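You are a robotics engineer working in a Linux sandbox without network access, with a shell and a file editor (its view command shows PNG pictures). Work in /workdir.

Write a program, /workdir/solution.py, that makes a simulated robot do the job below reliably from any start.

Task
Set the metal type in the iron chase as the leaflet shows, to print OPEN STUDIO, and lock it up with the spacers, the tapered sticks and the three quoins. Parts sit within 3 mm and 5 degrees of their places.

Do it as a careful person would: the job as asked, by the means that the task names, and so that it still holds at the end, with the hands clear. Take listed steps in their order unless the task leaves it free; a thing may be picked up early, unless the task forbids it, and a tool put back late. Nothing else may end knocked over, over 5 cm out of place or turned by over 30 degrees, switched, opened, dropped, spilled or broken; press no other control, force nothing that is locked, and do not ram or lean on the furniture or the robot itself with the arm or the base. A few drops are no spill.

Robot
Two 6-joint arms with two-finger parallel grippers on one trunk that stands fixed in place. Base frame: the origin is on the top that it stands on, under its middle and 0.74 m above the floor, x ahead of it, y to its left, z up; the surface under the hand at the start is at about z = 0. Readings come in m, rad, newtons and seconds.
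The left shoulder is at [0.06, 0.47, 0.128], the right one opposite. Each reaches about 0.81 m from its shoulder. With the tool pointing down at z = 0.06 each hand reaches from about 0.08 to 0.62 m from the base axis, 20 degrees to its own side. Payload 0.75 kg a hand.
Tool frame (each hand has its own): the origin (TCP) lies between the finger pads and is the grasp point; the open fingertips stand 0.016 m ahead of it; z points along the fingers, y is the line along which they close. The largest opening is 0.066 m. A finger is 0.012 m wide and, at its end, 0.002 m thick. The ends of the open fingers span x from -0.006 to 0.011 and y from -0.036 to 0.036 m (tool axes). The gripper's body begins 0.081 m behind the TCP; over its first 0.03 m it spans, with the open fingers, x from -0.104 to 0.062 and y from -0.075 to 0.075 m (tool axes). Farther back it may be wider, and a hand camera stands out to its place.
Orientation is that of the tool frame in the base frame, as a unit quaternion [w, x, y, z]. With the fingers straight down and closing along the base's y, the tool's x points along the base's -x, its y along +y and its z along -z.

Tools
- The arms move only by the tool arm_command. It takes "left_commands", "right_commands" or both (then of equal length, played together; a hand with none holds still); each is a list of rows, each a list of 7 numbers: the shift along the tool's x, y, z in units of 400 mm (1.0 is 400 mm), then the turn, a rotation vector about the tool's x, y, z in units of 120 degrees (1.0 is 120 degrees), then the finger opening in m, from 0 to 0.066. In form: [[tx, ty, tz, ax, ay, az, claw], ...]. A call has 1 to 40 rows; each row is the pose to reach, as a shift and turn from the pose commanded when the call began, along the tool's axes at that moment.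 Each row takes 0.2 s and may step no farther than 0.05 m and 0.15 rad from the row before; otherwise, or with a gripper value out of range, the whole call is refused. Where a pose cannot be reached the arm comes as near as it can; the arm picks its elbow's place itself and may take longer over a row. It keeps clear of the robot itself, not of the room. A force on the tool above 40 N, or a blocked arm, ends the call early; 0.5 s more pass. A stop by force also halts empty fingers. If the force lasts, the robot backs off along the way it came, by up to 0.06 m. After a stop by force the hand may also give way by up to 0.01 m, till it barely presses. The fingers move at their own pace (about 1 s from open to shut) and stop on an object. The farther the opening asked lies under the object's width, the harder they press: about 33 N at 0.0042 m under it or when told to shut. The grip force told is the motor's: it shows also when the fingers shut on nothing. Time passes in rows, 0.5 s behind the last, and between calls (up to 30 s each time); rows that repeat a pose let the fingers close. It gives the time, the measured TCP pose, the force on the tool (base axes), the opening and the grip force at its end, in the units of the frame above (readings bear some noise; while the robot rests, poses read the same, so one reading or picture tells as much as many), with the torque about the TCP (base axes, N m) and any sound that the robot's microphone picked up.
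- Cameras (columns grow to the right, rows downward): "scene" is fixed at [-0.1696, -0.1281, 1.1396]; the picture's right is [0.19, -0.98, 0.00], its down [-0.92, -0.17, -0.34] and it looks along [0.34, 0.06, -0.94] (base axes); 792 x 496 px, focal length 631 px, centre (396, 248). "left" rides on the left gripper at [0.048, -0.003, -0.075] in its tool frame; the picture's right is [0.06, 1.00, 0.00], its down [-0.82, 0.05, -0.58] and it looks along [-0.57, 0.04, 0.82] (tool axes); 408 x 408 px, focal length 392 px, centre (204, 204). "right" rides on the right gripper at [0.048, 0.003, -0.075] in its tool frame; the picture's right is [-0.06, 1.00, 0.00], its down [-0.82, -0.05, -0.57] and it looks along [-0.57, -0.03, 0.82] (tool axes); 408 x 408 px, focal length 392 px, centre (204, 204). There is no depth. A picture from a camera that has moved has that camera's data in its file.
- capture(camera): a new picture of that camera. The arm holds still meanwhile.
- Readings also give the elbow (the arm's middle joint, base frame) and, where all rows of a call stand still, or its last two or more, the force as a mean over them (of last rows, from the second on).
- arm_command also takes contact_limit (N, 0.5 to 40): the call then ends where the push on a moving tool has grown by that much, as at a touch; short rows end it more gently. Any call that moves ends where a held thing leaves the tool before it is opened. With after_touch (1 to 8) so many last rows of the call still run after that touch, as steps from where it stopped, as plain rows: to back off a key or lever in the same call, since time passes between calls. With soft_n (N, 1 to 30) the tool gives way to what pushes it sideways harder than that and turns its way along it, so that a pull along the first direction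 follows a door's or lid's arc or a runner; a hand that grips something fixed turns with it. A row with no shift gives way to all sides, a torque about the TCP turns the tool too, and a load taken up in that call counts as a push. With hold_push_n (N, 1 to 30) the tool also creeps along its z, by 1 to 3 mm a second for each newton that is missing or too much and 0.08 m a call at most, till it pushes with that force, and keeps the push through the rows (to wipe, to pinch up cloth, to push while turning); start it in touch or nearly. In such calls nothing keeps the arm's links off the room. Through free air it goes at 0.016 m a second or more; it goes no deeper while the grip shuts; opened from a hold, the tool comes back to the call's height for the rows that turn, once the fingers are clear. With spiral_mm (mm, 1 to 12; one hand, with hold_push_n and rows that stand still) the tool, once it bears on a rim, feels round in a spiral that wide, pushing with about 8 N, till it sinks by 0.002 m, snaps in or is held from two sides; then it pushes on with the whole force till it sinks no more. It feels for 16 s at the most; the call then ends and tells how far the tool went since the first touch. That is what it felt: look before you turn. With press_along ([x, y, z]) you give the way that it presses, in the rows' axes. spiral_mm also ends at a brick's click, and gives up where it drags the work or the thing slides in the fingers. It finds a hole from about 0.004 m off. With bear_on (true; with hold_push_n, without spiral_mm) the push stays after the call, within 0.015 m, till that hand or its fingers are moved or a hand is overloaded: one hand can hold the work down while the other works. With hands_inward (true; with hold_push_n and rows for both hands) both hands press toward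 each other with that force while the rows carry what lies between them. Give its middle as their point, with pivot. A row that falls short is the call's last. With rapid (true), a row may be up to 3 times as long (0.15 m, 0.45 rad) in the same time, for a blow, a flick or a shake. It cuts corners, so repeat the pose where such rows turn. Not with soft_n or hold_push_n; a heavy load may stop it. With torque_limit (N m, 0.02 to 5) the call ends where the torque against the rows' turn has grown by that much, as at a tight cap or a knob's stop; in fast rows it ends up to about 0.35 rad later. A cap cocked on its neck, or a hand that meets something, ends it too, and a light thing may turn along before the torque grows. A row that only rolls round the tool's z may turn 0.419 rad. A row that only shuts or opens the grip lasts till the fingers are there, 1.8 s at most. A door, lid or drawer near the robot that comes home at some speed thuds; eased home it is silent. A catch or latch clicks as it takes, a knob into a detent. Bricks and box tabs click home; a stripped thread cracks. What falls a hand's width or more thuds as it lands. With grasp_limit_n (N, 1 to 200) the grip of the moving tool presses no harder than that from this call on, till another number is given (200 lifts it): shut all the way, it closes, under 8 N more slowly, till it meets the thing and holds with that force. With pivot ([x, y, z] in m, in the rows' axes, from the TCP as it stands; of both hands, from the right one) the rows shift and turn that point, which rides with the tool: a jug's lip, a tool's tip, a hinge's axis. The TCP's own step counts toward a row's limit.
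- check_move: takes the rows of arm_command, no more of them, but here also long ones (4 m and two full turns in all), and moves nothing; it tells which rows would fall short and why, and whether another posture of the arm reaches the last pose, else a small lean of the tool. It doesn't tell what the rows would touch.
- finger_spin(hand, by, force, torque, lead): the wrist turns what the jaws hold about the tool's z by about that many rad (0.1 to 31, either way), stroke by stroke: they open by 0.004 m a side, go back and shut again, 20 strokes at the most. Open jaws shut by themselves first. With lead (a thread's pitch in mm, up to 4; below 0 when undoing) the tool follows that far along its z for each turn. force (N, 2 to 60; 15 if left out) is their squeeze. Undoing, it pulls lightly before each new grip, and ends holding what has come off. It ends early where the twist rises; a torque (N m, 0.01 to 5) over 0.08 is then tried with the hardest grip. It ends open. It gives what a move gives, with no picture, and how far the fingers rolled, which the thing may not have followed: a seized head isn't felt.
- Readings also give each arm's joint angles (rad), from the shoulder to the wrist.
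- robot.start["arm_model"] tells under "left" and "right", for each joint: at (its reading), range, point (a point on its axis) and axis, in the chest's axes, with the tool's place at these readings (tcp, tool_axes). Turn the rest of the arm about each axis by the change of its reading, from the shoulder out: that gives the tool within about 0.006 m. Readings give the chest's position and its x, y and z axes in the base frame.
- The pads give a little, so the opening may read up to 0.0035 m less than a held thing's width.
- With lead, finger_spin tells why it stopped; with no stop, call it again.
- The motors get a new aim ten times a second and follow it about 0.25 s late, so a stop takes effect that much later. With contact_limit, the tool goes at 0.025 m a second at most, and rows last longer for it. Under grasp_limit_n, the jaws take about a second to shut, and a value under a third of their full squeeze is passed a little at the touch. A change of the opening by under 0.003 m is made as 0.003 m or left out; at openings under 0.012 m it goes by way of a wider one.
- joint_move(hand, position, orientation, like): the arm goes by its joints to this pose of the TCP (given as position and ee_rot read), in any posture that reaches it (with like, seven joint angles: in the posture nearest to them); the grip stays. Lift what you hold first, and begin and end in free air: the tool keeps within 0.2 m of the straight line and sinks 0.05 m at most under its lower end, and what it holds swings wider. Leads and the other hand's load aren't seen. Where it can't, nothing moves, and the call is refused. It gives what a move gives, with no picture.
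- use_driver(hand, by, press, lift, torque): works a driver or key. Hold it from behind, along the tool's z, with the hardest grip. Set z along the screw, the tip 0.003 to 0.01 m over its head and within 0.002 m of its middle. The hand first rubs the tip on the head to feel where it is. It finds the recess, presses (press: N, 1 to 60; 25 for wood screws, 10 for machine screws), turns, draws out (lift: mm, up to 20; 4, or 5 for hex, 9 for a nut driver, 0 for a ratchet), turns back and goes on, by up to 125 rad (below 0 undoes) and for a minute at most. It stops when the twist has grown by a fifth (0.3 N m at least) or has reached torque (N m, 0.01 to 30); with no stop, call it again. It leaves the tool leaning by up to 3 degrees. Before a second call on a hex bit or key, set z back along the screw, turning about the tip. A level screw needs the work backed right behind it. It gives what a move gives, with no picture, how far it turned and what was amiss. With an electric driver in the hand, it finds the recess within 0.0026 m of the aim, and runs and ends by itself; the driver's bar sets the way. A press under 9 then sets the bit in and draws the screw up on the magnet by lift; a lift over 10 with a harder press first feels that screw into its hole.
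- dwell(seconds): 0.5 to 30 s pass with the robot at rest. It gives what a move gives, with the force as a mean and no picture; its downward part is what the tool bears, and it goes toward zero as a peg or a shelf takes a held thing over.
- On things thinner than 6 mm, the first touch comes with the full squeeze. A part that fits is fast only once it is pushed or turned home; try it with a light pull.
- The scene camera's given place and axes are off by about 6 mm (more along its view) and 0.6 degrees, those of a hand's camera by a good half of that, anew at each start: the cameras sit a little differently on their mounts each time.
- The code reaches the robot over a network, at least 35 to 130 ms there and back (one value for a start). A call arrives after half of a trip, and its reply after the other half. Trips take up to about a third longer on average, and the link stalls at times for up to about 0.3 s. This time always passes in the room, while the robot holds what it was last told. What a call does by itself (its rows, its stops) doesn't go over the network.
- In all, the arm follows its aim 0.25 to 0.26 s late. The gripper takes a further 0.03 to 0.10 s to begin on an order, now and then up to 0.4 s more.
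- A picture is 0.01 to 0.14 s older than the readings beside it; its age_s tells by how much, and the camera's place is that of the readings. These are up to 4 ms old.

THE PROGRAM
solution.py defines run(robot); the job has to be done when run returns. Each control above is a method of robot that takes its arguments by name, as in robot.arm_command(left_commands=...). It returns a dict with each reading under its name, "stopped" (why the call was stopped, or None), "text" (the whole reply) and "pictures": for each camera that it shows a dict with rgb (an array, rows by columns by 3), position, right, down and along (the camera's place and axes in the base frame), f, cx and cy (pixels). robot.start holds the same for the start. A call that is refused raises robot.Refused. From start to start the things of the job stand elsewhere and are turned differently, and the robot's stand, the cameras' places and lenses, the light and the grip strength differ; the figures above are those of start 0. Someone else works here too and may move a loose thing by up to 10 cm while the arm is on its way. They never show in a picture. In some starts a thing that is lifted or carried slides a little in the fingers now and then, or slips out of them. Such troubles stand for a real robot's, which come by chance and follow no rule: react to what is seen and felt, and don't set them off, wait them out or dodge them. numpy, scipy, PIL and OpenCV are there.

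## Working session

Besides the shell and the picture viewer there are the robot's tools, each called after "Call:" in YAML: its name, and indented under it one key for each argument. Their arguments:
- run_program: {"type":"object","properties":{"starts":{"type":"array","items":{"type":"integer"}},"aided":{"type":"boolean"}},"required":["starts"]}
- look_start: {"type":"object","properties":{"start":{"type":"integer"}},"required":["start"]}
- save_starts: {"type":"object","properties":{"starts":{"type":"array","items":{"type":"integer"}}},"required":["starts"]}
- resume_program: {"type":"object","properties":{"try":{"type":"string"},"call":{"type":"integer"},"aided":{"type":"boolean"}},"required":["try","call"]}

Start 0 reads:
clock: 0.0
left_position: [0.2972, 0.192, 0.2955]
left_ee_rot: [-0.004, 0.002, 1.0, 0.005]
left_ft_force: [0.7, -0.1, 0.6]
left_wrist_torque: [0.0, 0.04, -0.01]
left_width: 0.0659
left_gripper_force: 0.1
left_joint angles: [0.864, 0.058, 0.0, 1.274, 0.0, 1.824, 0.86]
left_elbow: [0.1099, 0.4121, 0.424]
right_position: [0.2781, -0.0776, 0.249]
right_ee_rot: [-0.003, -0.002, 1.0, -0.007]
right_ft_force: [0.4, -0.2, 0.0]
right_wrist_torque: [0.02, -0.03, -0.01]
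right_width: 0.0659
right_gripper_force: 0.0
right_joint angles: [1.063, 0.347, 0.0, 1.026, 0.0, 1.785, 1.059]
right_elbow: [0.1371, -0.332, 0.39]
chest position: [-0.0001, 0.0001, 0.1279]
chest axes: [[1.0, -0.0002, 0.0], [0.0002, 1.0, 0.0], [0.0, 0.0, 1.0]]
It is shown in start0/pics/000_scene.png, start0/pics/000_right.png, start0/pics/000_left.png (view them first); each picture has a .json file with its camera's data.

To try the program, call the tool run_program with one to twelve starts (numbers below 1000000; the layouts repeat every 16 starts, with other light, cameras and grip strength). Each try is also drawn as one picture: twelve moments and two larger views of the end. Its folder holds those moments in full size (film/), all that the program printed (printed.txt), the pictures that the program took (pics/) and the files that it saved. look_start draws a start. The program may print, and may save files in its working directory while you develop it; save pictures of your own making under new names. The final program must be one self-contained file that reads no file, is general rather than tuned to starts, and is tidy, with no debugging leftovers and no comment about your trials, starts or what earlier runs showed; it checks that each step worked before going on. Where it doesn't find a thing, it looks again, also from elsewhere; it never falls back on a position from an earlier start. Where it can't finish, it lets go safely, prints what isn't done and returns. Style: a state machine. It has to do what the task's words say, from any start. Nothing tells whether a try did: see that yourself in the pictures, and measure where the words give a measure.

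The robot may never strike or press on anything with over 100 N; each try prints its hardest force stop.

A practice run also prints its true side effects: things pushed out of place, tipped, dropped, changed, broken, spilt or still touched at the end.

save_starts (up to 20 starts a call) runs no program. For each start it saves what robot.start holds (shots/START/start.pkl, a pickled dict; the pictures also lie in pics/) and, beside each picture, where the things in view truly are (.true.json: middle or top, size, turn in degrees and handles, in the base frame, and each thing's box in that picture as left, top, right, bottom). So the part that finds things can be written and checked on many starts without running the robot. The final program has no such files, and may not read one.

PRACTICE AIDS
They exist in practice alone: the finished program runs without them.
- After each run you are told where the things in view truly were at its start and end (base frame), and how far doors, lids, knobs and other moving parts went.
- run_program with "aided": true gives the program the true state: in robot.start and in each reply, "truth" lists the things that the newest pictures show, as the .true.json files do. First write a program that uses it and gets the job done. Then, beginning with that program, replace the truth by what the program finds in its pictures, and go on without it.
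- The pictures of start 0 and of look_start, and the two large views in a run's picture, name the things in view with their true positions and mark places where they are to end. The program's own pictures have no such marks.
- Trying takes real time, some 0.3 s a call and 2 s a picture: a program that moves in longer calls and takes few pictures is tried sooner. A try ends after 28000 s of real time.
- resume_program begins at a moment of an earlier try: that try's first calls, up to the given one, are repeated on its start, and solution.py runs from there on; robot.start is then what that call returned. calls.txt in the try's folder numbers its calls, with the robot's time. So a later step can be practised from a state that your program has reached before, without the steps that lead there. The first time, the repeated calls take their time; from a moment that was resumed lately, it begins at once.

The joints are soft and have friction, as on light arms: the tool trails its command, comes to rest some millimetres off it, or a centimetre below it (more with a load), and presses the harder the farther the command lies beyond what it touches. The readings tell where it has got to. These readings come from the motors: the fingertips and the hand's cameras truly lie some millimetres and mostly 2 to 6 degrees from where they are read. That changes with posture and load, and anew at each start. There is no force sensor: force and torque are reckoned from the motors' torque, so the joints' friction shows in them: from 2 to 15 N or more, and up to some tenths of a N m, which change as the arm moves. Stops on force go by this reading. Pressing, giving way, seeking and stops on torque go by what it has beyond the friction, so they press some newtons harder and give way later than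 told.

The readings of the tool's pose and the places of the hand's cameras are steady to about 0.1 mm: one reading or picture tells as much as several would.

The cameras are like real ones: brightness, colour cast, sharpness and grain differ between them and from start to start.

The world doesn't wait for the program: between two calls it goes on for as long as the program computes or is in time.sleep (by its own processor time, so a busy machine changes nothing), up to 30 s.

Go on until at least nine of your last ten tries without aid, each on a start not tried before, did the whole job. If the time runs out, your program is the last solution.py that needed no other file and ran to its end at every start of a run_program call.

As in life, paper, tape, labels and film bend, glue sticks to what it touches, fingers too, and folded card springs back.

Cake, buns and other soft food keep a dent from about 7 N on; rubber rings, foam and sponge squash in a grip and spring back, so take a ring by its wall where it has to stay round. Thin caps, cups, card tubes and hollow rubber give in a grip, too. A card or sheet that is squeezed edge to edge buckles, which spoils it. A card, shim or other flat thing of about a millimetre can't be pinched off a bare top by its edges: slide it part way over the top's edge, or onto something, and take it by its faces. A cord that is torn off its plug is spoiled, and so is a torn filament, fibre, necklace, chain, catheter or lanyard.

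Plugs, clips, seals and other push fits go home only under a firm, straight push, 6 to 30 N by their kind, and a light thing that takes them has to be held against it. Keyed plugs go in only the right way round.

```bash
cd /workdir; ls -laR . | head -50; nproc; python3 -c "import numpy, scipy, cv2, PIL; print(numpy.__version__, scipy.__version__, cv2.__version__, PIL.__version__)"; for f in start0/pics/*.json; do echo $f; cat $f; echo; done
```

```text
.:
total 16
drwxr-xr-x  4 agent agent 4096 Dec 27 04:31 .
drwxr-xr-x 22 root  root  4096 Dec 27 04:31 ..
drwxr-xr-x  2 agent agent 4096 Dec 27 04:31 pics
drwxr-xr-x  3 agent agent 4096 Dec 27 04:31 start0

./pics:
total 8
drwxr-xr-x 2 agent agent 4096 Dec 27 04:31 .
drwxr-xr-x 4 agent agent 4096 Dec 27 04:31 ..

./start0:
total 12
drwxr-xr-x 3 agent agent 4096 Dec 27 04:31 .
drwxr-xr-x 4 agent agent 4096 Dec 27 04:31 ..
drwxr-xr-x 2 agent agent 4096 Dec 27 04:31 pics

./start0/pics:
total 1088
drwxr-xr-x 2 agent agent   4096 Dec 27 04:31 .
drwxr-xr-x 3 agent agent   4096 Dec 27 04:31 ..
-rw-r--r-- 1 agent agent    198 Jan  1  1970 000_left.json
-rw-r--r-- 1 agent agent 208930 Jan  1  1970 000_left.png
-rw-r--r-- 1 agent agent    199 Jan  1  1970 000_right.json
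-rw-r--r-- 1 agent agent 261435 Jan  1  1970 000_right.png
-rw-r--r-- 1 agent agent    198 Jan  1  1970 000_scene.json
-rw-r--r-- 1 agent agent 618085 Jan  1  1970 000_scene.png
2
2.3.5 1.16.1 4.12.0 12.3.0
start0/pics/000_left.json
{"position": [0.2492, 0.1885, 0.3696], "right": [-0.0569, 0.9983, 0.0121], "down": [0.8215, 0.0399, 0.5689], "along": [0.5675, 0.0424, -0.8224], "f": 391.5, "cx": 204.0, "cy": 204.0, "age_s": 0.077}
start0/pics/000_right.json
{"position": [0.2309, -0.0737, 0.3233], "right": [0.0554, 0.9983, -0.0139], "down": [0.8212, -0.0376, 0.5694], "along": [0.568, -0.043, -0.8219], "f": 391.5, "cx": 204.0, "cy": 204.0, "age_s": 0.102}
start0/pics/000_scene.json
{"position": [-0.1696, -0.1281, 1.1396], "right": [0.1859, -0.9826, 0.0], "down": [-0.9236, -0.1748, -0.3411], "along": [0.3352, 0.0634, -0.94], "f": 631.0, "cx": 396.0, "cy": 248.0, "age_s": 0.089}
```

View /workdir/start0/pics/000_scene.png

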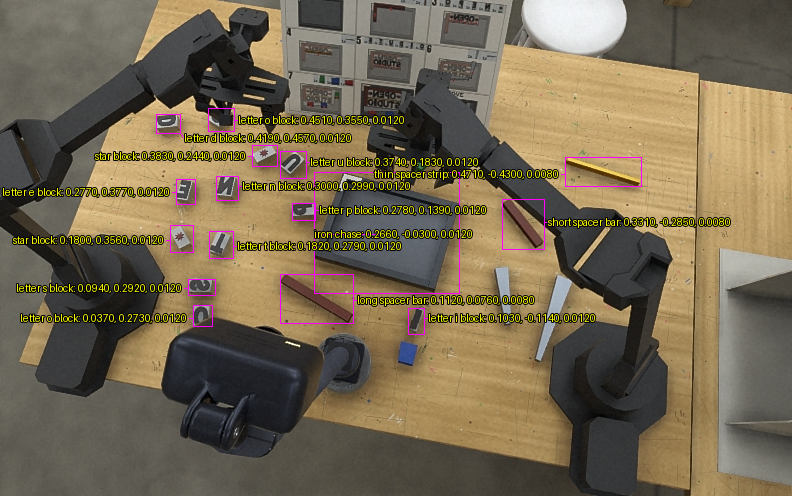

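View /workdir/start0/pics/000_right.png

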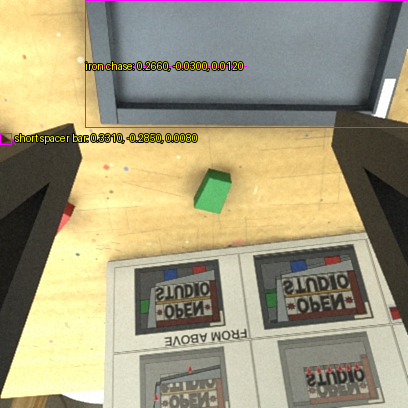

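View /workdir/start0/pics/000_left.png

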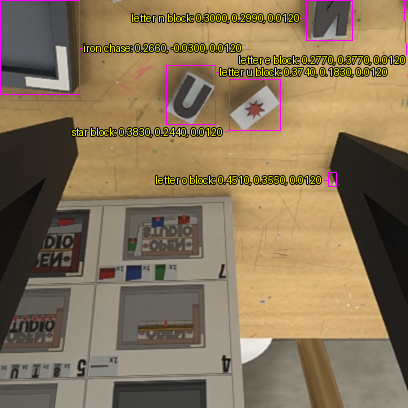

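Call:
save_starts:
  starts: [0,1,2,3,4,5,6,7,8,9,10,11,12,13,14,15]

```text
shots/0: start.pkl, pics/000_scene.true.json, pics/000_right.true.json, pics/000_left.true.json
shots/1: start.pkl, pics/000_scene.true.json, pics/000_right.true.json, pics/000_left.true.json
shots/2: start.pkl, pics/000_scene.true.json, pics/000_right.true.json, pics/000_left.true.json
shots/3: start.pkl, pics/000_scene.true.json, pics/000_right.true.json, pics/000_left.true.json
shots/4: start.pkl, pics/000_scene.true.json, pics/000_right.true.json, pics/000_left.true.json
shots/5: start.pkl, pics/000_scene.true.json, pics/000_right.true.json, pics/000_left.true.json
shots/6: start.pkl, pics/000_scene.true.json, pics/000_right.true.json, pics/000_left.true.json
shots/7: start.pkl, pics/000_scene.true.json, pics/000_right.true.json, pics/000_left.true.json
shots/8: start.pkl, pics/000_scene.true.json, pics/000_right.true.json, pics/000_left.true.json
shots/9: start.pkl, pics/000_scene.true.json, pics/000_right.true.json, pics/000_left.true.json
shots/10: start.pkl, pics/000_scene.true.json, pics/000_right.true.json, pics/000_left.true.json
shots/11: start.pkl, pics/000_scene.true.json, pics/000_right.true.json, pics/000_left.true.json
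shots/12: start.pkl, pics/000_scene.true.json, pics/000_right.true.json, pics/000_left.true.json
shots/13: start.pkl, pics/000_scene.true.json, pics/000_right.true.json, pics/000_left.true.json
shots/14: start.pkl, pics/000_scene.true.json, pics/000_right.true.json, pics/000_left.true.json
shots/15: start.pkl, pics/000_scene.true.json, pics/000_right.true.json, pics/000_left.true.json
```

```bash
cd /workdir; ls shots/0/pics; cat shots/0/pics/000_scene.true.json; echo; cat shots/0/pics/000_right.true.json; echo; python3 -c "
import pickle
d=pickle.load(open('shots/0/start.pkl','rb'))
for k,v in d.items():
    if k=='pictures':
        for c,p in v.items():
            print(c,{a:(b if a!='rgb' else b.shape) for a,b in p.items()})
    else: print(k, v)
"
```

```text
000_left.json
000_left.png
000_left.true.json
000_right.json
000_right.png
000_right.true.json
000_scene.json
000_scene.png
000_scene.true.json
{"time_s": 0.0, "things": [{"name": "iron chase", "centre": [0.266, -0.03, 0.012], "size": [0.237, 0.181, 0.024], "yaw": -96.0, "tilt": 0, "foot_top_z": [0.0, 0.024], "box": [314, 172, 459, 293]}, {"name": "short spacer bar", "centre": [0.331, -0.285, 0.008], "size": [0.017, 0.108, 0.016], "yaw": -46.0, "tilt": 0, "foot_top_z": [0.0, 0.016], "box": [502, 199, 544, 249]}, {"name": "long spacer bar", "centre": [0.112, 0.076, 0.008], "size": [0.149, 0.017, 0.016], "yaw": 69.0, "tilt": 0, "foot_top_z": [0.0, 0.016], "box": [280, 274, 353, 323]}, {"name": "star block", "centre": [0.383, 0.244, 0.012], "size": [0.022, 0.042, 0.023], "yaw": -139.0, "tilt": 0, "foot_top_z": [0.0, 0.023], "box": [252, 145, 277, 166]}, {"name": "letter n block", "centre": [0.3, 0.299, 0.012], "size": [0.03, 0.042, 0.023], "yaw": -86.0, "tilt": 0, "foot_top_z": [0.0, 0.023], "box": [216, 176, 238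, 200]}, {"name": "letter e block", "centre": [0.277, 0.377, 0.012], "size": [0.023, 0.042, 0.023], "yaw": -88.0, "tilt": 0, "foot_top_z": [0.0, 0.023], "box": [176, 179, 195, 204]}, {"name": "letter p block", "centre": [0.278, 0.139, 0.012], "size": [0.024, 0.042, 0.023], "yaw": 16.0, "tilt": 0, "foot_top_z": [0.0, 0.023], "box": [292, 203, 315, 220]}, {"name": "letter o block", "centre": [0.451, 0.355, 0.012], "size": [0.029, 0.042, 0.023], "yaw": 67.0, "tilt": 0, "foot_top_z": [0.0, 0.023], "box": [208, 108, 234, 131]}, {"name": "star block", "centre": [0.18, 0.356, 0.012], "size": [0.022, 0.042, 0.023], "yaw": -48.0, "tilt": 0, "foot_top_z": [0.0, 0.023], "box": [170, 225, 193, 252]}, {"name": "letter o block", "centre": [0.037, 0.273, 0.012], "size": [0.029, 0.042, 0.023], "yaw": -76.0, "tilt": 0, "foot_top_z": [0.0, 0.023], "box": [193, 305, 212, 326]}, {"name": "letter i block", "centre": [0.103, -0.114, 0.012], "size": [0.015, 0.042, 0.023], "yaw": -99.0, "tilt": 0, "foot_top_z": [0.0, 0.023], "box": [408, 308, 424, 334]}, {"name": "letter d block", "centre": [0.419, 0.457, 0.012], "size": [0.027, 0.042, 0.023], "yaw": 18.0, "tilt": 0, "foot_top_z": [0.0, 0.023], "box": [156, 114, 180, 133]}, {"name": "letter u block", "centre": [0.374, 0.183, 0.012], "size": [0.028, 0.042, 0.023], "yaw": 60.0, "tilt": 0, "foot_top_z": [0.0, 0.023], "box": [280, 151, 306, 178]}, {"name": "letter t block", "centre": [0.182, 0.279, 0.012], "size": [0.026, 0.042, 0.023], "yaw": 81.0, "tilt": 0, "foot_top_z": [0.0, 0.023], "box": [209, 231, 233, 258]}, {"name": "letter s block", "centre": [0.094, 0.292, 0.012], "size": [0.025, 0.042, 0.023], "yaw": -171.0, "tilt": 0, "foot_top_z": [0.0, 0.023], "box": [188, 279, 215, 295]}, {"name": "thin spacer strip", "centre": [0.471, -0.43, 0.008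], "size": [0.149, 0.008, 0.016], "yaw": 81.0, "tilt": 0, "foot_top_z": [0.0, 0.016], "box": [565, 157, 641, 186]}]}
{"time_s": 0.0, "things": [{"name": "iron chase", "centre": [0.266, -0.03, 0.012], "size": [0.237, 0.181, 0.024], "yaw": -96.0, "tilt": 0, "foot_top_z": [0.0, 0.024], "box": [85, 0, 408, 127]}, {"name": "short spacer bar", "centre": [0.331, -0.285, 0.008], "size": [0.017, 0.108, 0.016], "yaw": -46.0, "tilt": 0, "foot_top_z": [0.0, 0.016], "box": [0, 133, 11, 144]}, {"name": "long spacer bar", "centre": [0.112, 0.076, 0.008], "size": [0.149, 0.017, 0.016], "yaw": 69.0, "tilt": 0, "foot_top_z": [0.0, 0.016]}, {"name": "star block", "centre": [0.383, 0.244, 0.012], "size": [0.022, 0.042, 0.023], "yaw": -139.0, "tilt": 0, "foot_top_z": [0.0, 0.023]}, {"name": "letter n block", "centre": [0.3, 0.299, 0.012], "size": [0.03, 0.042, 0.023], "yaw": -86.0, "tilt": 0, "foot_top_z": [0.0, 0.023]}, {"name": "letter e block", "centre": [0.277, 0.377, 0.012], "size": [0.023, 0.042, 0.023], "yaw": -88.0, "tilt": 0, "foot_top_z": [0.0, 0.023]}, {"name": "letter p block", "centre": [0.278, 0.139, 0.012], "size": [0.024, 0.042, 0.023], "yaw": 16.0, "tilt": 0, "foot_top_z": [0.0, 0.023]}, {"name": "letter o block", "centre": [0.451, 0.355, 0.012], "size": [0.029, 0.042, 0.023], "yaw": 67.0, "tilt": 0, "foot_top_z": [0.0, 0.023]}, {"name": "star block", "centre": [0.18, 0.356, 0.012], "size": [0.022, 0.042, 0.023], "yaw": -48.0, "tilt": 0, "foot_top_z": [0.0, 0.023]}, {"name": "letter o block", "centre": [0.037, 0.273, 0.012], "size": [0.029, 0.042, 0.023], "yaw": -76.0, "tilt": 0, "foot_top_z": [0.0, 0.023]}, {"name": "letter i block", "centre": [0.103, -0.114, 0.012], "size": [0.015, 0.042, 0.023], "yaw": -99.0, "tilt": 0, "foot_top_z": [0.0, 0.023]}, {"name": "letter d block",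 "centre": [0.419, 0.457, 0.012], "size": [0.027, 0.042, 0.023], "yaw": 18.0, "tilt": 0, "foot_top_z": [0.0, 0.023]}, {"name": "letter u block", "centre": [0.374, 0.183, 0.012], "size": [0.028, 0.042, 0.023], "yaw": 60.0, "tilt": 0, "foot_top_z": [0.0, 0.023]}, {"name": "letter t block", "centre": [0.182, 0.279, 0.012], "size": [0.026, 0.042, 0.023], "yaw": 81.0, "tilt": 0, "foot_top_z": [0.0, 0.023]}, {"name": "letter s block", "centre": [0.094, 0.292, 0.012], "size": [0.025, 0.042, 0.023], "yaw": -171.0, "tilt": 0, "foot_top_z": [0.0, 0.023]}, {"name": "thin spacer strip", "centre": [0.471, -0.43, 0.008], "size": [0.149, 0.008, 0.016], "yaw": 81.0, "tilt": 0, "foot_top_z": [0.0, 0.016]}]}
stopped None
text clock: 0.0
left_position: [0.2972, 0.192, 0.2955]
left_ee_rot: [-0.004, 0.002, 1.0, 0.005]
left_ft_force: [0.7, -0.1, 0.6]
left_wrist_torque: [0.0, 0.04, -0.01]
left_width: 0.0659
left_gripper_force: 0.1
left_joint angles: [0.864, 0.058, 0.0, 1.274, 0.0, 1.824, 0.86]
left_elbow: [0.1099, 0.4121, 0.424]
right_position: [0.2781, -0.0776, 0.249]
right_ee_rot: [-0.003, -0.002, 1.0, -0.007]
right_ft_force: [0.4, -0.2, 0.0]
right_wrist_torque: [0.02, -0.03, -0.01]
right_width: 0.0659
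right_gripper_force: 0.0
right_joint angles: [1.063, 0.347, 0.0, 1.026, 0.0, 1.785, 1.059]
right_elbow: [0.1371, -0.332, 0.39]
chest position: [-0.0001, 0.0001, 0.1279]
chest axes: [[1.0, -0.0002, 0.0], [0.0002, 1.0, 0.0], [0.0, 0.0, 1.0]]
clock 0.0
left_position [0.2972, 0.192, 0.2955]
left_ee_rot [-0.004, 0.002, 1.0, 0.005]
left_ft_force [0.7, -0.1, 0.6]
left_wrist_torque [0.0, 0.04, -0.01]
left_width 0.0659
left_gripper_force 0.1
left_joint angles [0.864, 0.058, 0.0, 1.274, 0.0, 1.824, 0.86]
left_elbow [0.1099, 0.4121, 0.424]
right_position [0.2781, -0.0776, 0.249]
right_ee_rot [-0.003, -0.002, 1.0, -0.007]
right_ft_force [0.4, -0.2, 0.0]
right_wrist_torque [0.02, -0.03, -0.01]
right_width 0.0659
right_gripper_force 0.0
right_joint angles [1.063, 0.347, 0.0, 1.026, 0.0, 1.785, 1.059]
right_elbow [0.1371, -0.332, 0.39]
chest position [-0.0001, 0.0001, 0.1279]
chest axes [[1.0, -0.0002, 0.0], [0.0002, 1.0, 0.0], [0.0, 0.0, 1.0]]
scene {'position': array([-0.1696, -0.1281,  1.1396]), 'right': array([ 0.1859, -0.9826,  0.    ]), 'down': array([-0.9236, -0.1748, -0.3411]), 'along': array([ 0.3352,  0.0634, -0.94  ]), 'f': 631.0, 'cx': 396.0, 'cy': 248.0, 'age_s': 0.089, 'rgb': (496, 792, 3)}
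right {'position': array([ 0.2309, -0.0737,  0.3233]), 'right': array([ 0.0554,  0.9983, -0.0139]), 'down': array([ 0.8212, -0.0376,  0.5694]), 'along': array([ 0.568 , -0.043 , -0.8219]), 'f': 391.5, 'cx': 204.0, 'cy': 204.0, 'age_s': 0.102, 'rgb': (408, 408, 3)}
left {'position': array([0.2492, 0.1885, 0.3696]), 'right': array([-0.0569,  0.9983,  0.0121]), 'down': array([0.8215, 0.0399, 0.5689]), 'along': array([ 0.5675,  0.0424, -0.8224]), 'f': 391.5, 'cx': 204.0, 'cy': 204.0, 'age_s': 0.077, 'rgb': (408, 408, 3)}
arm_model {'left': {'at': [0.86464, 0.05777, 0.0, 1.27392, -0.00035, 1.82422, 0.8608], 'range': [[-3.05433, 3.05433], [-1.81514, 1.22173], [0.0, 0.0], [0.03491, 3.10669], [-3.05433, 3.05433], [-1.8326, 2.19911], [-3.05433, 3.05433]], 'point': [[0.06, 0.47, -0.048], [0.06, 0.47, 0.0], [0.06, 0.47, 0.0], [0.1098, 0.4116, 0.2961], [0.2359, 0.2637, 0.3435], [0.299, 0.1898, 0.3671], [0.298, 0.191, 0.2624]], 'axis': [[0.0, 0.0, -1.0], [0.7608, 0.649, 0.0], [0.0, 0.0, 0.0], [0.7608, 0.649, 0.0], [-0.6305, 0.7392, -0.2368], [0.7607, 0.649, 0.0004], [0.0091, -0.0112, 0.9999]], 'slides': [False, False, False, False, False, False, False], 'tcp': [0.2973, 0.1921, 0.1674], 'tool_axes': [[-1.0, 0.0029, 0.0083], [0.003, 0.9999, 0.0112], [-0.0083, 0.0112, -0.9999]]}, 'right': {'at': [1.06325, 0.3475, 0.0, 1.02608, 0.00052, 1.7846, 1.05854], 'range': [[-3.05433, 3.05433], [-1.81514, 1.22173], [0.0, 0.0], [0.03491, 3.10669], [-3.05433, 3.05433], [-1.8326, 2.19911], [-3.05433, 3.05433]], 'point': [[0.06, -0.47, -0.048], [0.06, -0.47, 0.0], [0.06, -0.47, 0.0], [0.1369, -0.3318, 0.2618], [0.2322, -0.1604, 0.301], [0.2798, -0.0747, 0.3206], [0.2789, -0.0762, 0.2159]], 'axis': [[0.0, 0.0, 1.0], [-0.874, 0.486, 0.0], [0.0, 0.0, 0.0], [-0.874, 0.486, 0.0], [0.4765, 0.857, 0.196], [-0.874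, 0.4859, 0.0004], [-0.0085, -0.0143, -0.9999]], 'slides': [False, False, False, False, False, False, False], 'tcp': [0.2782, -0.0775, 0.1209], 'tool_axes': [[-1.0, -0.004, 0.0077], [-0.0041, 0.9999, -0.0143], [-0.0077, -0.0143, -0.9999]]}}
```

View /workdir/shots/0/pics/000_scene.png

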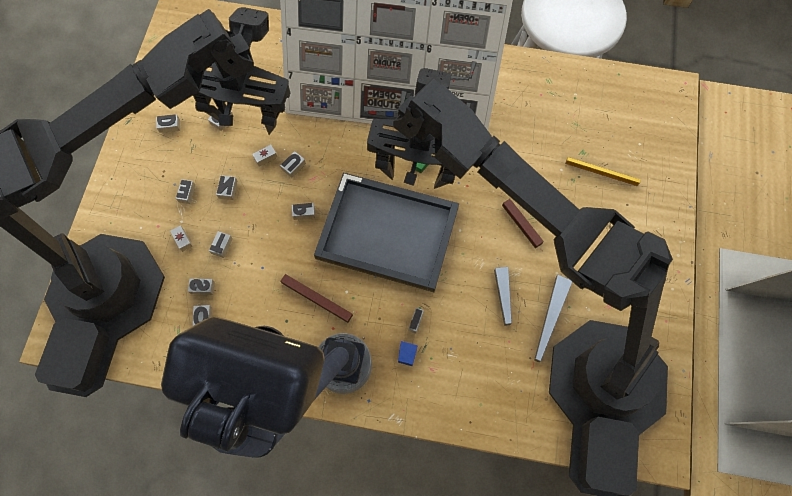

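```bash
cd /workdir; mkdir -p view; python3 -c "
from PIL import Image
for k in range(4):
    W=Image.new('RGB',(792*2,496*2))
    for i in range(4):
        W.paste(Image.open(f'shots/{k*4+i}/pics/000_scene.png'),((i%2)*792,(i//2)*496))
    W.save(f'view/scenes{k}.png')
"
```

```text
(no output)
```

View /workdir/view/scenes0.png

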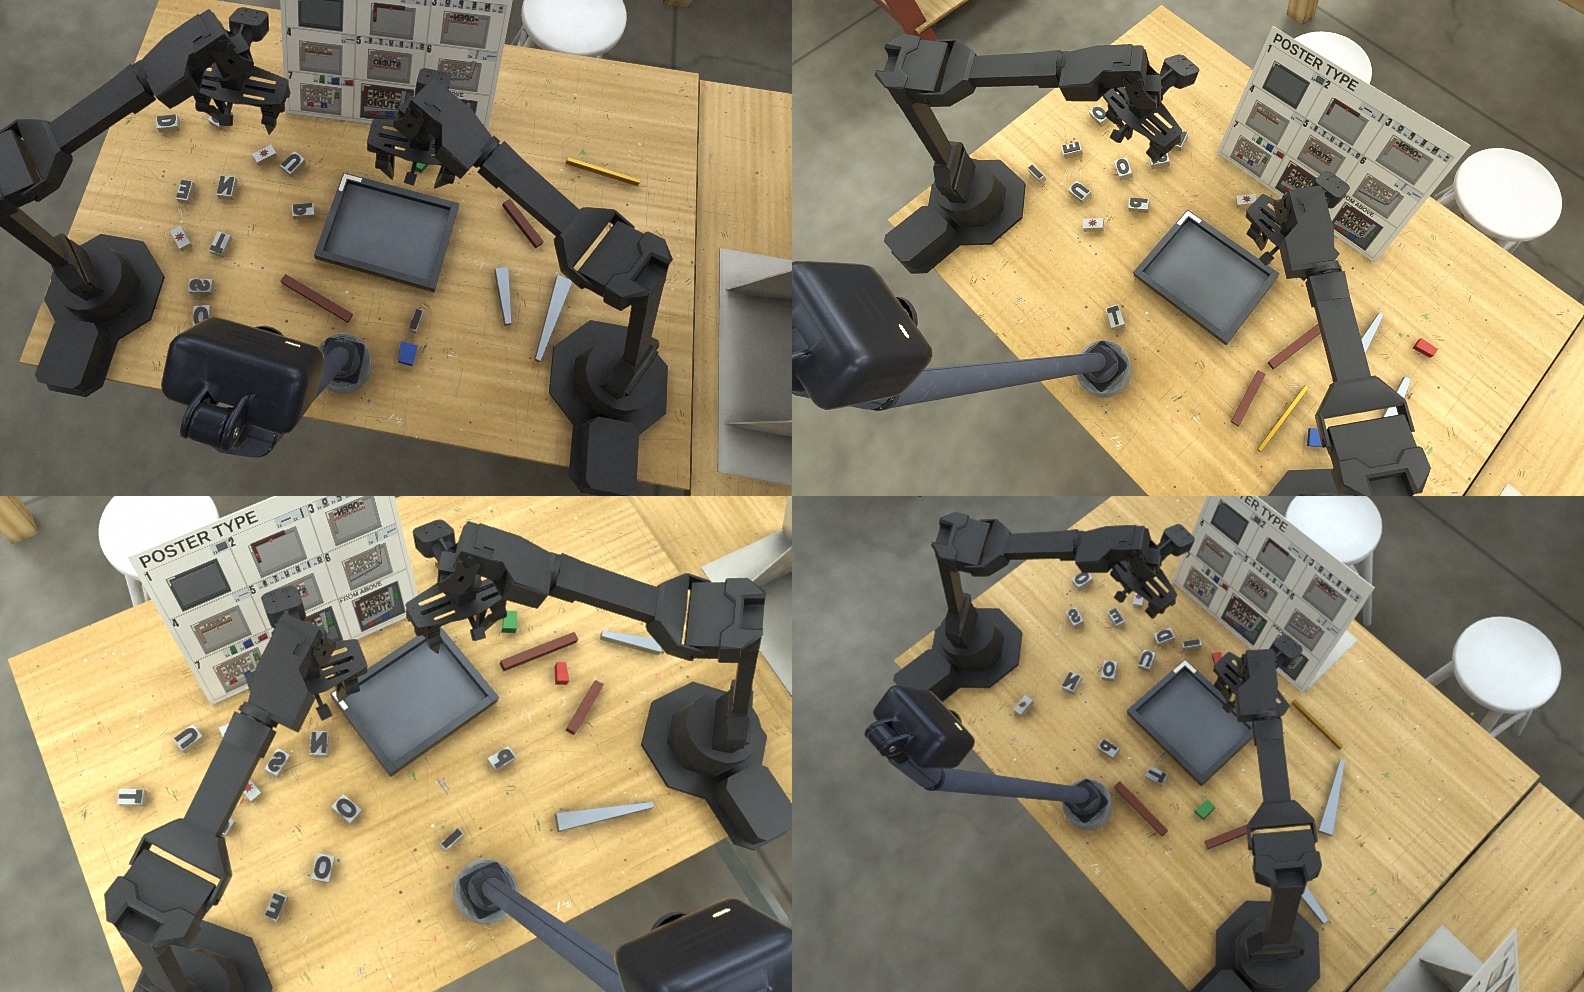

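View /workdir/view/scenes1.png

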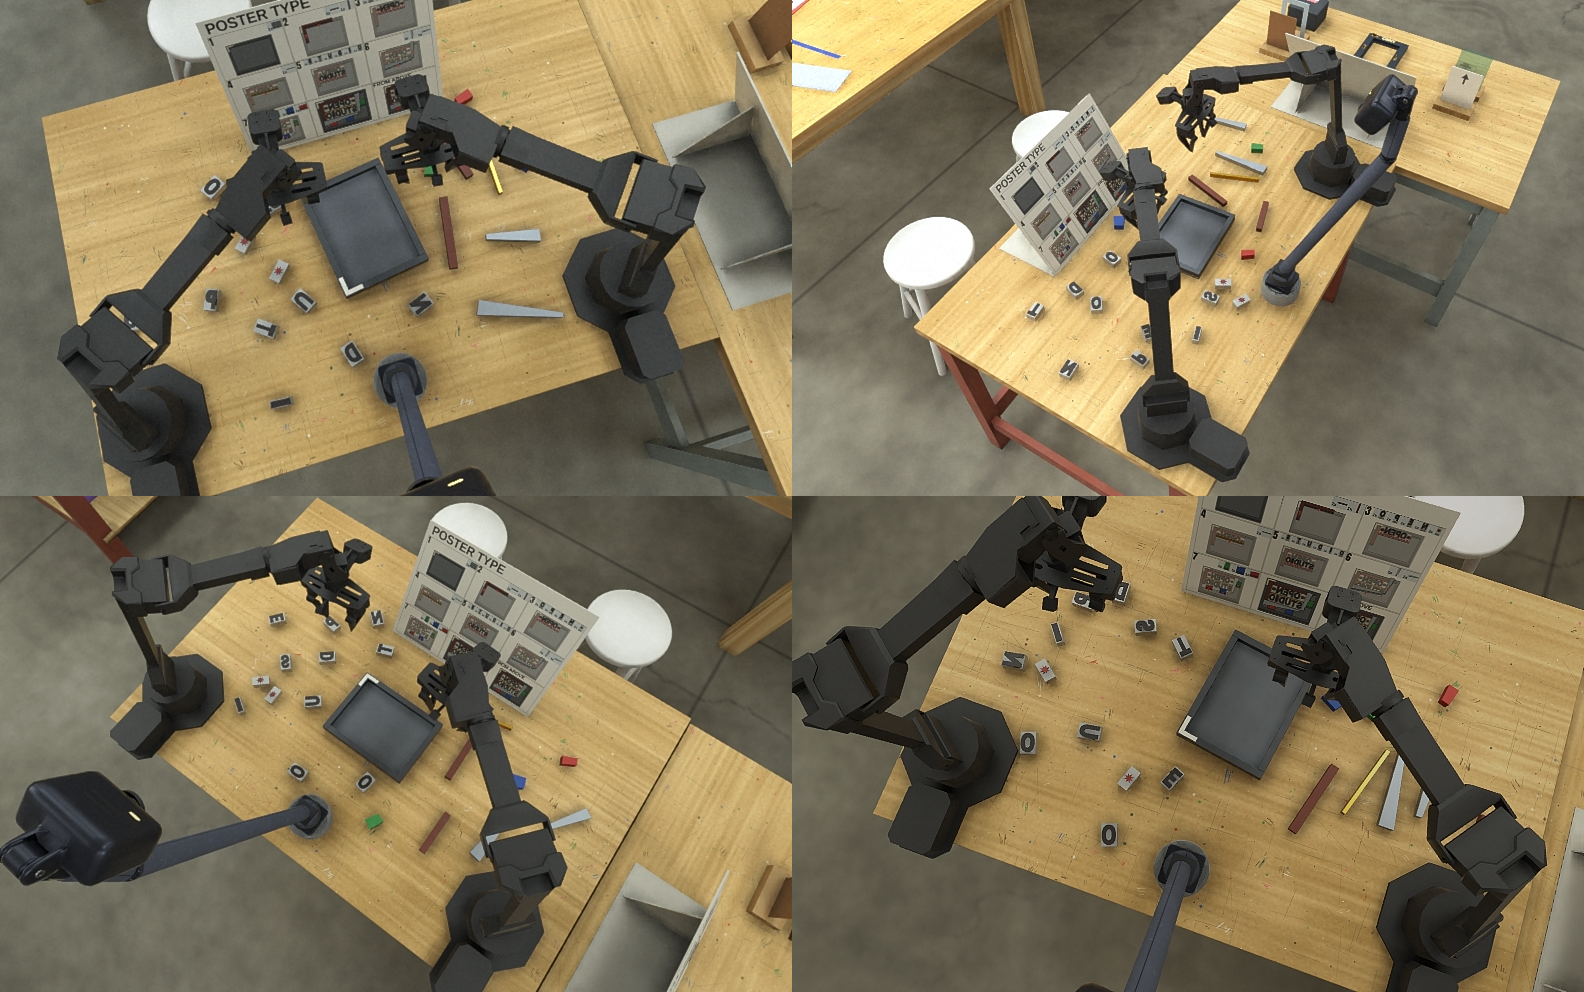

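View /workdir/view/scenes2.png

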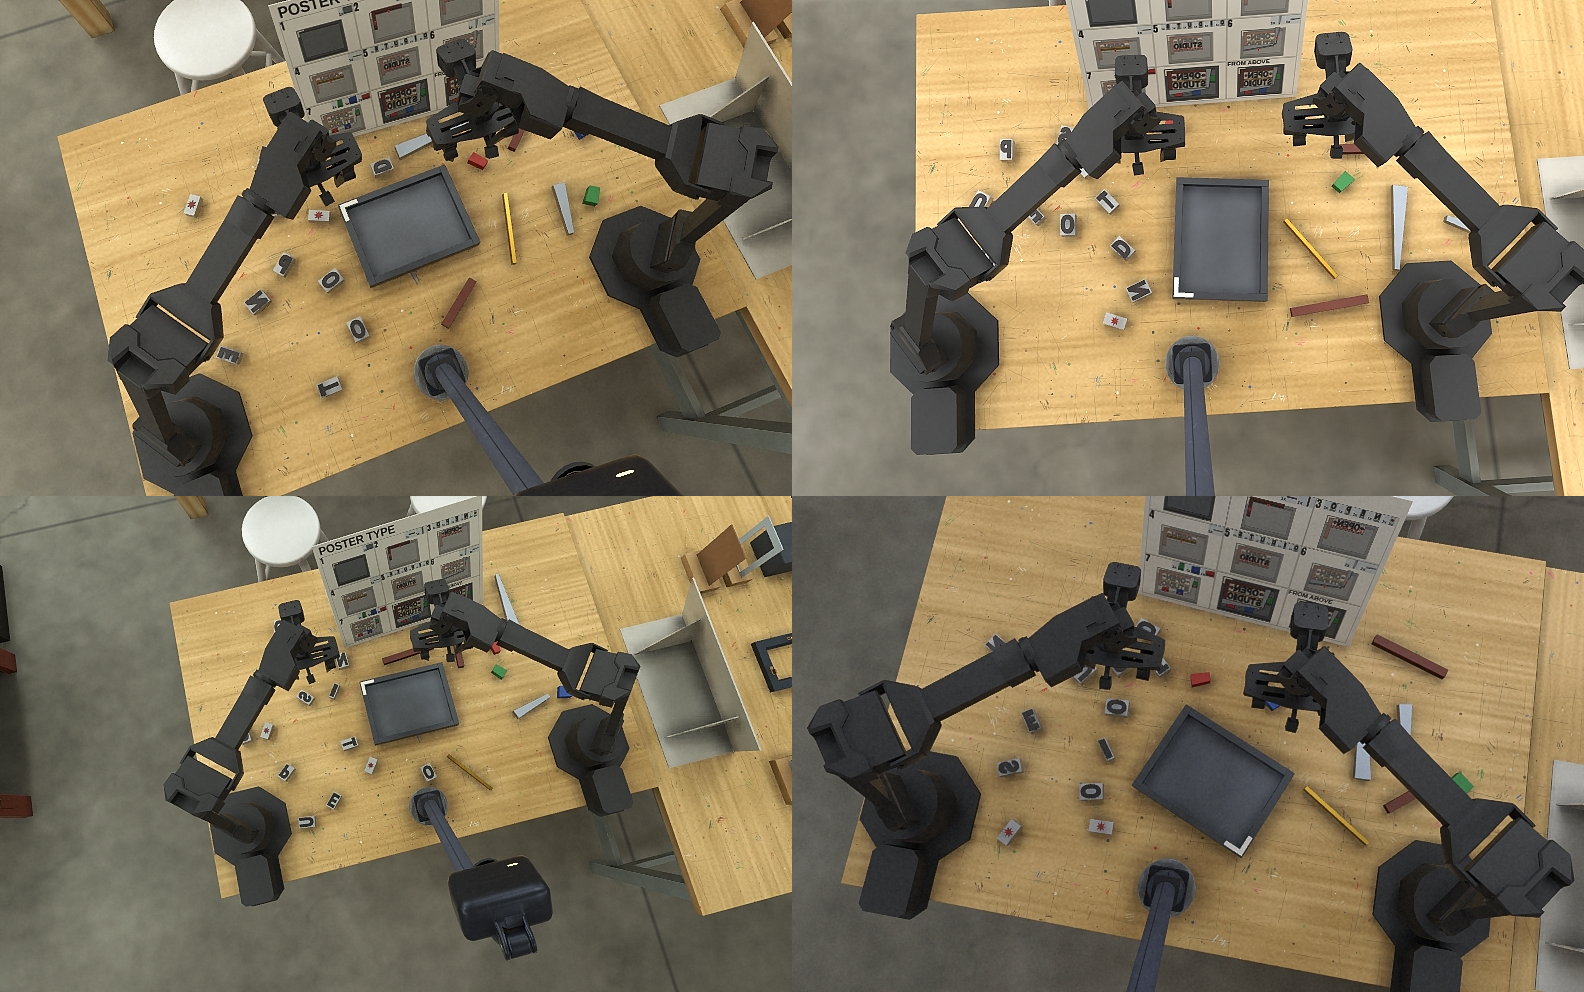

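View /workdir/view/scenes3.png

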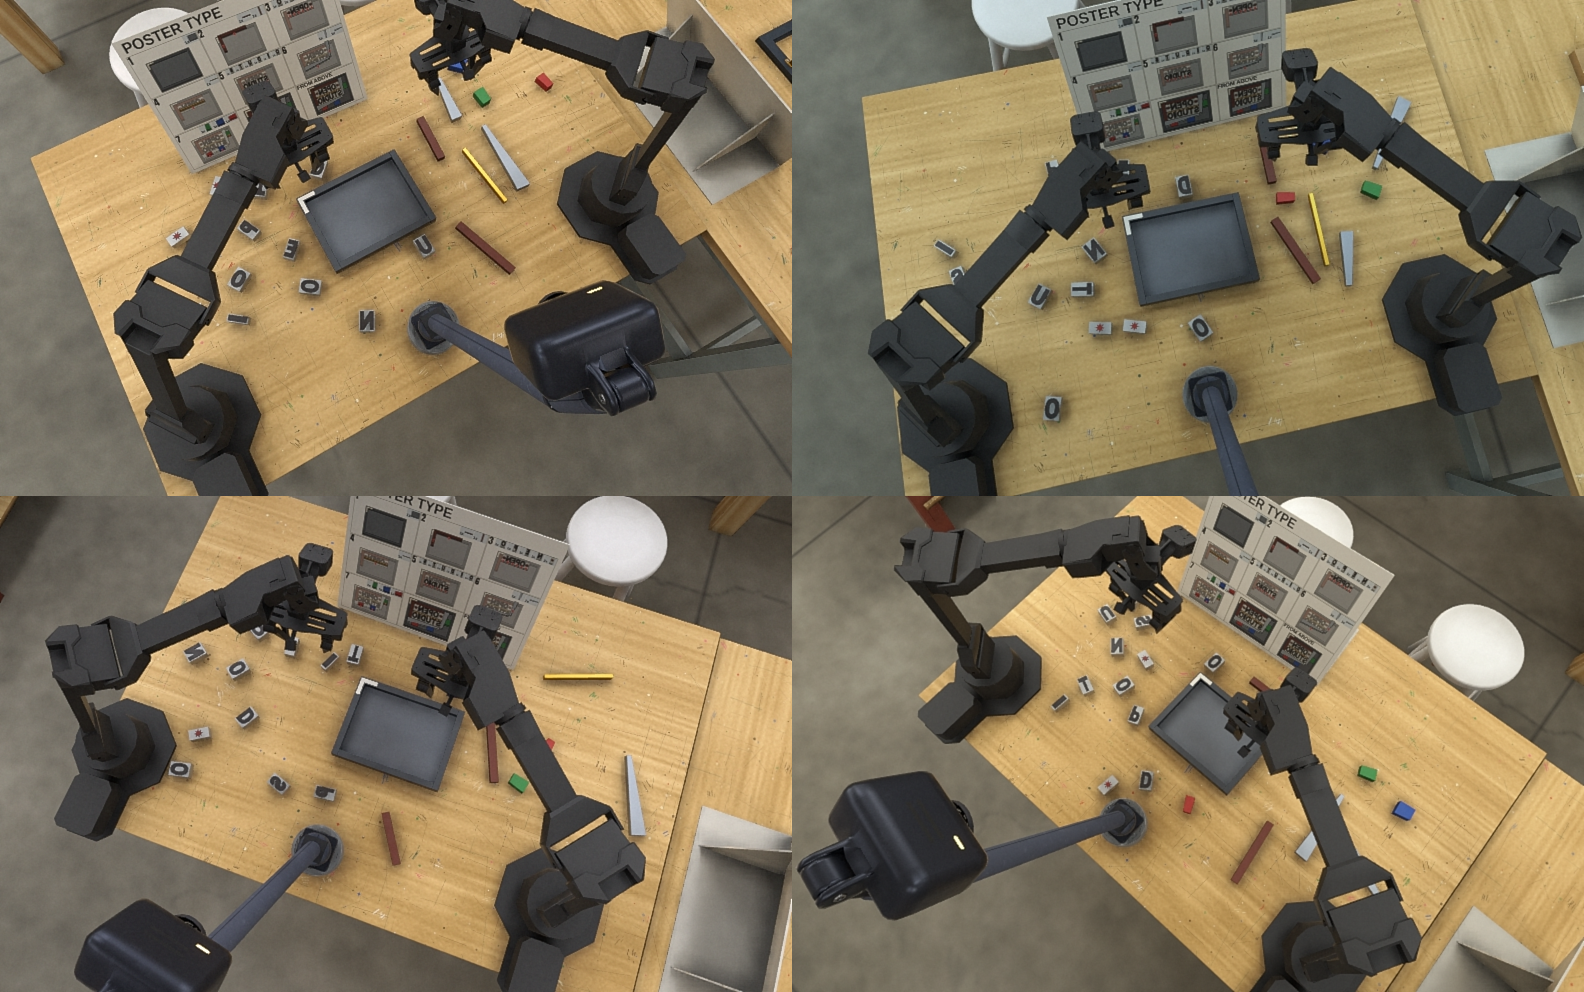

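```bash
cd /workdir; python3 -c "
import json,pickle
for s in range(16):
    d=json.load(open(f'shots/{s}/pics/000_scene.true.json'))
    st=pickle.load(open(f'shots/{s}/start.pkl','rb'))
    names=set()
    print('---',s,len(d['things']), st['scene']['position'], st['scene']['f'], st['left']['f'], st['right']['f'],st['left_position'],st['right_position'], st['arm_model']['left']['point'][1], st['arm_model']['right']['point'][1], st['chest position'])
    for t in d['things']:
        if 'chase' in t['name'] or ('block' not in t['name'] and 'spacer' not in t['name']): print({k:v for k,v in t.items() if k!='box'})
"
```

```text
Traceback (most recent call last):
  File "<string>", line 7, in <module>
    print('---',s,len(d['things']), st['scene']['position'], st['scene']['f'], st['left']['f'], st['right']['f'],st['left_position'],st['right_position'], st['arm_model']['left']['point'][1], st['arm_model']['right']['point'][1], st['chest position'])
                                    ~~^^^^^^^^^
KeyError: 'scene'
```

Call:
look_start:
  start: 9

```text
clock: 0.0
left_position: [0.3467, 0.0613, 0.2119]
left_ee_rot: [-0.005, 0.003, 1.0, 0.007]
left_ft_force: [0.2, -0.8, 0.1]
left_wrist_torque: [-0.03, -0.05, 0.01]
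left_width: 0.066
left_gripper_force: 0.0
left_joint angles: [0.958, 0.555, 0.0, 0.815, 0.0, 1.789, 0.953]
left_elbow: [0.1801, 0.2991, 0.3521]
right_position: [0.3459, -0.2328, 0.2465]
right_ee_rot: [-0.004, -0.001, 1.0, -0.004]
right_ft_force: [0.2, -0.4, -0.2]
right_wrist_torque: [0.03, -0.01, 0.03]
right_width: 0.066
right_gripper_force: 0.1
right_joint angles: [0.693, 0.052, 0.0, 1.449, 0.0, 1.655, 0.689]
right_elbow: [0.1182, -0.4221, 0.4251]
chest position: [-0.0, -0.0002, 0.1279]
chest axes: [[1.0, -0.0002, 0.0], [0.0002, 1.0, 0.0], [0.0, 0.0, 1.0]]
pictures: runs/002_start9/pics/000_scene.png, runs/002_start9/pics/000_right.png, runs/002_start9/pics/000_left.png
```

```bash
cd /workdir; python3 -c "
import json,pickle
for s in range(16):
    d=json.load(open(f'shots/{s}/pics/000_scene.true.json'))
    st=pickle.load(open(f'shots/{s}/start.pkl','rb'))
    P=st['pictures']
    print('---',s,len(d['things']), P['scene']['position'], P['scene']['f'], P['left']['f'], P['right']['f'],st['left_position'],st['right_position'], st['arm_model']['left']['point'][1], st['arm_model']['right']['point'][1], st['chest position'])
    for t in d['things']:
        if 'chase' in t['name'] or ('block' not in t['name'] and 'spacer' not in t['name']): print({k:v for k,v in t.items() if k!='box'})
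"
```

```text
--- 0 16 [-0.1696 -0.1281  1.1396] 631.0 391.5 391.5 [0.2972, 0.192, 0.2955] [0.2781, -0.0776, 0.249] [0.06, 0.47, 0.0] [0.06, -0.47, 0.0] [-0.0001, 0.0001, 0.1279]
{'name': 'iron chase', 'centre': [0.266, -0.03, 0.012], 'size': [0.237, 0.181, 0.024], 'yaw': -96.0, 'tilt': 0, 'foot_top_z': [0.0, 0.024]}
--- 1 16 [-0.024  -0.2481  1.0667] 540.5 391.5 391.5 [0.3059, 0.1773, 0.2566] [0.3279, -0.1282, 0.2115] [0.06, 0.47, 0.0] [0.06, -0.47, 0.0] [-0.0, 0.0, 0.1279]
{'name': 'iron chase', 'centre': [0.274, -0.011, 0.012], 'size': [0.237, 0.181, 0.024], 'yaw': -85.0, 'tilt': 0, 'foot_top_z': [0.0, 0.024]}
{'name': 'long tapered stick', 'centre': [0.37, -0.338, 0.008], 'size': [0.166, 0.03, 0.016], 'yaw': 5.0, 'tilt': 0, 'foot_top_z': [0.0, 0.016]}
--- 2 16 [-0.0192  0.1744  1.1468] 681.4 391.5 391.5 [0.3295, 0.1259, 0.2541] [0.3387, -0.0994, 0.2397] [0.06, 0.47, 0.0] [0.06, -0.47, 0.0] [0.0001, -0.0, 0.128]
{'name': 'iron chase', 'centre': [0.353, -0.05, 0.012], 'size': [0.237, 0.181, 0.024], 'yaw': -80.0, 'tilt': 0, 'foot_top_z': [0.0, 0.024]}
--- 3 16 [-0.0961 -0.4221  1.3985] 681.4 391.5 391.5 [0.3172, 0.1555, 0.2798] [0.3309, -0.1223, 0.2121] [0.06, 0.47, 0.0] [0.06, -0.47, 0.0] [-0.0, -0.0, 0.1279]
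{'name': 'iron chase', 'centre': [0.294, -0.013, 0.012], 'size': [0.237, 0.181, 0.024], 'yaw': -89.0, 'tilt': 0, 'foot_top_z': [0.0, 0.024]}
--- 4 16 [-1.1600e-02 -6.0000e-04  1.1602e+00] 590.3 391.5 391.5 [0.3352, 0.1084, 0.2123] [0.3212, -0.1448, 0.2134] [0.06, 0.47, 0.0] [0.06, -0.47, 0.0] [0.0001, -0.0002, 0.128]
{'name': 'iron chase', 'centre': [0.312, -0.015, 0.012], 'size': [0.237, 0.181, 0.024], 'yaw': 9.0, 'tilt': 0, 'foot_top_z': [0.0, 0.024]}
--- 5 16 [-0.3093  1.012   1.4917] 681.4 391.5 391.5 [0.3338, 0.1103, 0.2112] [0.3714, -0.19, 0.2122] [0.06, 0.47, 0.0] [0.06, -0.47, 0.0] [0.0001, -0.0, 0.1281]
{'name': 'iron chase', 'centre': [0.301, -0.032, 0.012], 'size': [0.237, 0.181, 0.024], 'yaw': -86.0, 'tilt': 0, 'foot_top_z': [0.0, 0.024]}
--- 6 16 [ 0.0042 -0.2548  1.0993] 463.0 391.5 391.5 [0.3796, 0.1719, 0.2119] [0.3252, -0.1365, 0.2121] [0.06, 0.47, 0.0] [0.06, -0.47, 0.0] [-0.0001, 0.0, 0.1281]
{'name': 'iron chase', 'centre': [0.28, -0.005, 0.012], 'size': [0.237, 0.181, 0.024], 'yaw': -91.0, 'tilt': 0, 'foot_top_z': [0.0, 0.024]}
--- 7 16 [ 0.0245 -0.0041  1.1248] 593.1 391.5 391.5 [0.3151, 0.2753, 0.3295] [0.3398, -0.0937, 0.2119] [0.06, 0.47, 0.0] [0.06, -0.47, 0.0] [0.0001, -0.0, 0.1278]
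{'name': 'iron chase', 'centre': [0.334, -0.015, 0.012], 'size': [0.237, 0.181, 0.024], 'yaw': -9.0, 'tilt': 0, 'foot_top_z': [0.0, 0.024]}
--- 8 16 [0.0128 0.0852 1.0558] 532.3 391.5 391.5 [0.3379, 0.0991, 0.2473] [0.3144, -0.1606, 0.2637] [0.06, 0.47, 0.0] [0.06, -0.47, 0.0] [-0.0001, 0.0001, 0.128]
{'name': 'iron chase', 'centre': [0.293, -0.05, 0.012], 'size': [0.237, 0.181, 0.024], 'yaw': -89.0, 'tilt': 0, 'foot_top_z': [0.0, 0.024]}
--- 9 16 [ 0.0427 -0.005   1.1623] 597.9 391.5 391.5 [0.3467, 0.0613, 0.2119] [0.3459, -0.2328, 0.2465] [0.06, 0.47, 0.0] [0.06, -0.47, 0.0] [-0.0, -0.0002, 0.1279]
{'name': 'iron chase', 'centre': [0.232, -0.071, 0.012], 'size': [0.237, 0.181, 0.024], 'yaw': -5.0, 'tilt': 0, 'foot_top_z': [0.0, 0.024]}
--- 10 16 [-0.0082  0.0868  1.2015] 439.3 391.5 391.5 [0.3666, 0.1992, 0.2127] [0.3371, -0.1051, 0.2118] [0.06, 0.47, 0.0] [0.06, -0.47, 0.0] [0.0, 0.0, 0.1278]
{'name': 'iron chase', 'centre': [0.285, -0.02, 0.012], 'size': [0.237, 0.181, 0.024], 'yaw': -90.0, 'tilt': 0, 'foot_top_z': [0.0, 0.024]}
--- 11 16 [ 0.0611 -0.0305  1.1329] 613.9 391.5 391.5 [0.3258, 0.1344, 0.2129] [0.3217, -0.1444, 0.213] [0.06, 0.47, 0.0] [0.06, -0.47, 0.0] [-0.0001, 0.0002, 0.1279]
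{'name': 'iron chase', 'centre': [0.203, -0.047, 0.012], 'size': [0.237, 0.181, 0.024], 'yaw': 67.0, 'tilt': 0, 'foot_top_z': [0.0, 0.024]}
--- 12 16 [-0.0933  0.1478  1.1039] 550.7 391.5 391.5 [0.3375, 0.1018, 0.211] [0.3515, -0.2243, 0.2326] [0.06, 0.47, 0.0] [0.06, -0.47, 0.0] [-0.0001, 0.0001, 0.128]
{'name': 'iron chase', 'centre': [0.284, -0.003, 0.012], 'size': [0.237, 0.181, 0.024], 'yaw': -90.0, 'tilt': 0, 'foot_top_z': [0.0, 0.024]}
{'name': 'long tapered stick', 'centre': [0.25, -0.329, 0.008], 'size': [0.166, 0.03, 0.016], 'yaw': -4.0, 'tilt': 0, 'foot_top_z': [0.0, 0.016]}
--- 13 16 [0.0235 0.0418 1.1782] 607.2 391.5 391.5 [0.3355, 0.1069, 0.2113] [0.3548, -0.2197, 0.2405] [0.06, 0.47, 0.0] [0.06, -0.47, 0.0] [0.0002, -0.0001, 0.128]
{'name': 'iron chase', 'centre': [0.279, -0.025, 0.012], 'size': [0.237, 0.181, 0.024], 'yaw': -90.0, 'tilt': 0, 'foot_top_z': [0.0, 0.024]}
--- 14 16 [ 0.0115 -0.1661  1.1494] 553.7 391.5 391.5 [0.3327, 0.1157, 0.2506] [0.3164, -0.1567, 0.2601] [0.06, 0.47, 0.0] [0.06, -0.47, 0.0] [-0.0001, -0.0001, 0.128]
{'name': 'iron chase', 'centre': [0.285, -0.07, 0.012], 'size': [0.237, 0.181, 0.024], 'yaw': -90.0, 'tilt': 0, 'foot_top_z': [0.0, 0.024]}
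--- 15 16 [-0.0033 -0.19    1.0661] 476.9 391.5 391.5 [0.3041, 0.1804, 0.2842] [0.263, -0.1184, 0.2124] [0.06, 0.47, 0.0] [0.06, -0.47, 0.0] [-0.0001, -0.0, 0.1279]
{'name': 'iron chase', 'centre': [0.286, -0.012, 0.012], 'size': [0.237, 0.181, 0.024], 'yaw': -91.0, 'tilt': 0, 'foot_top_z': [0.0, 0.024]}
```

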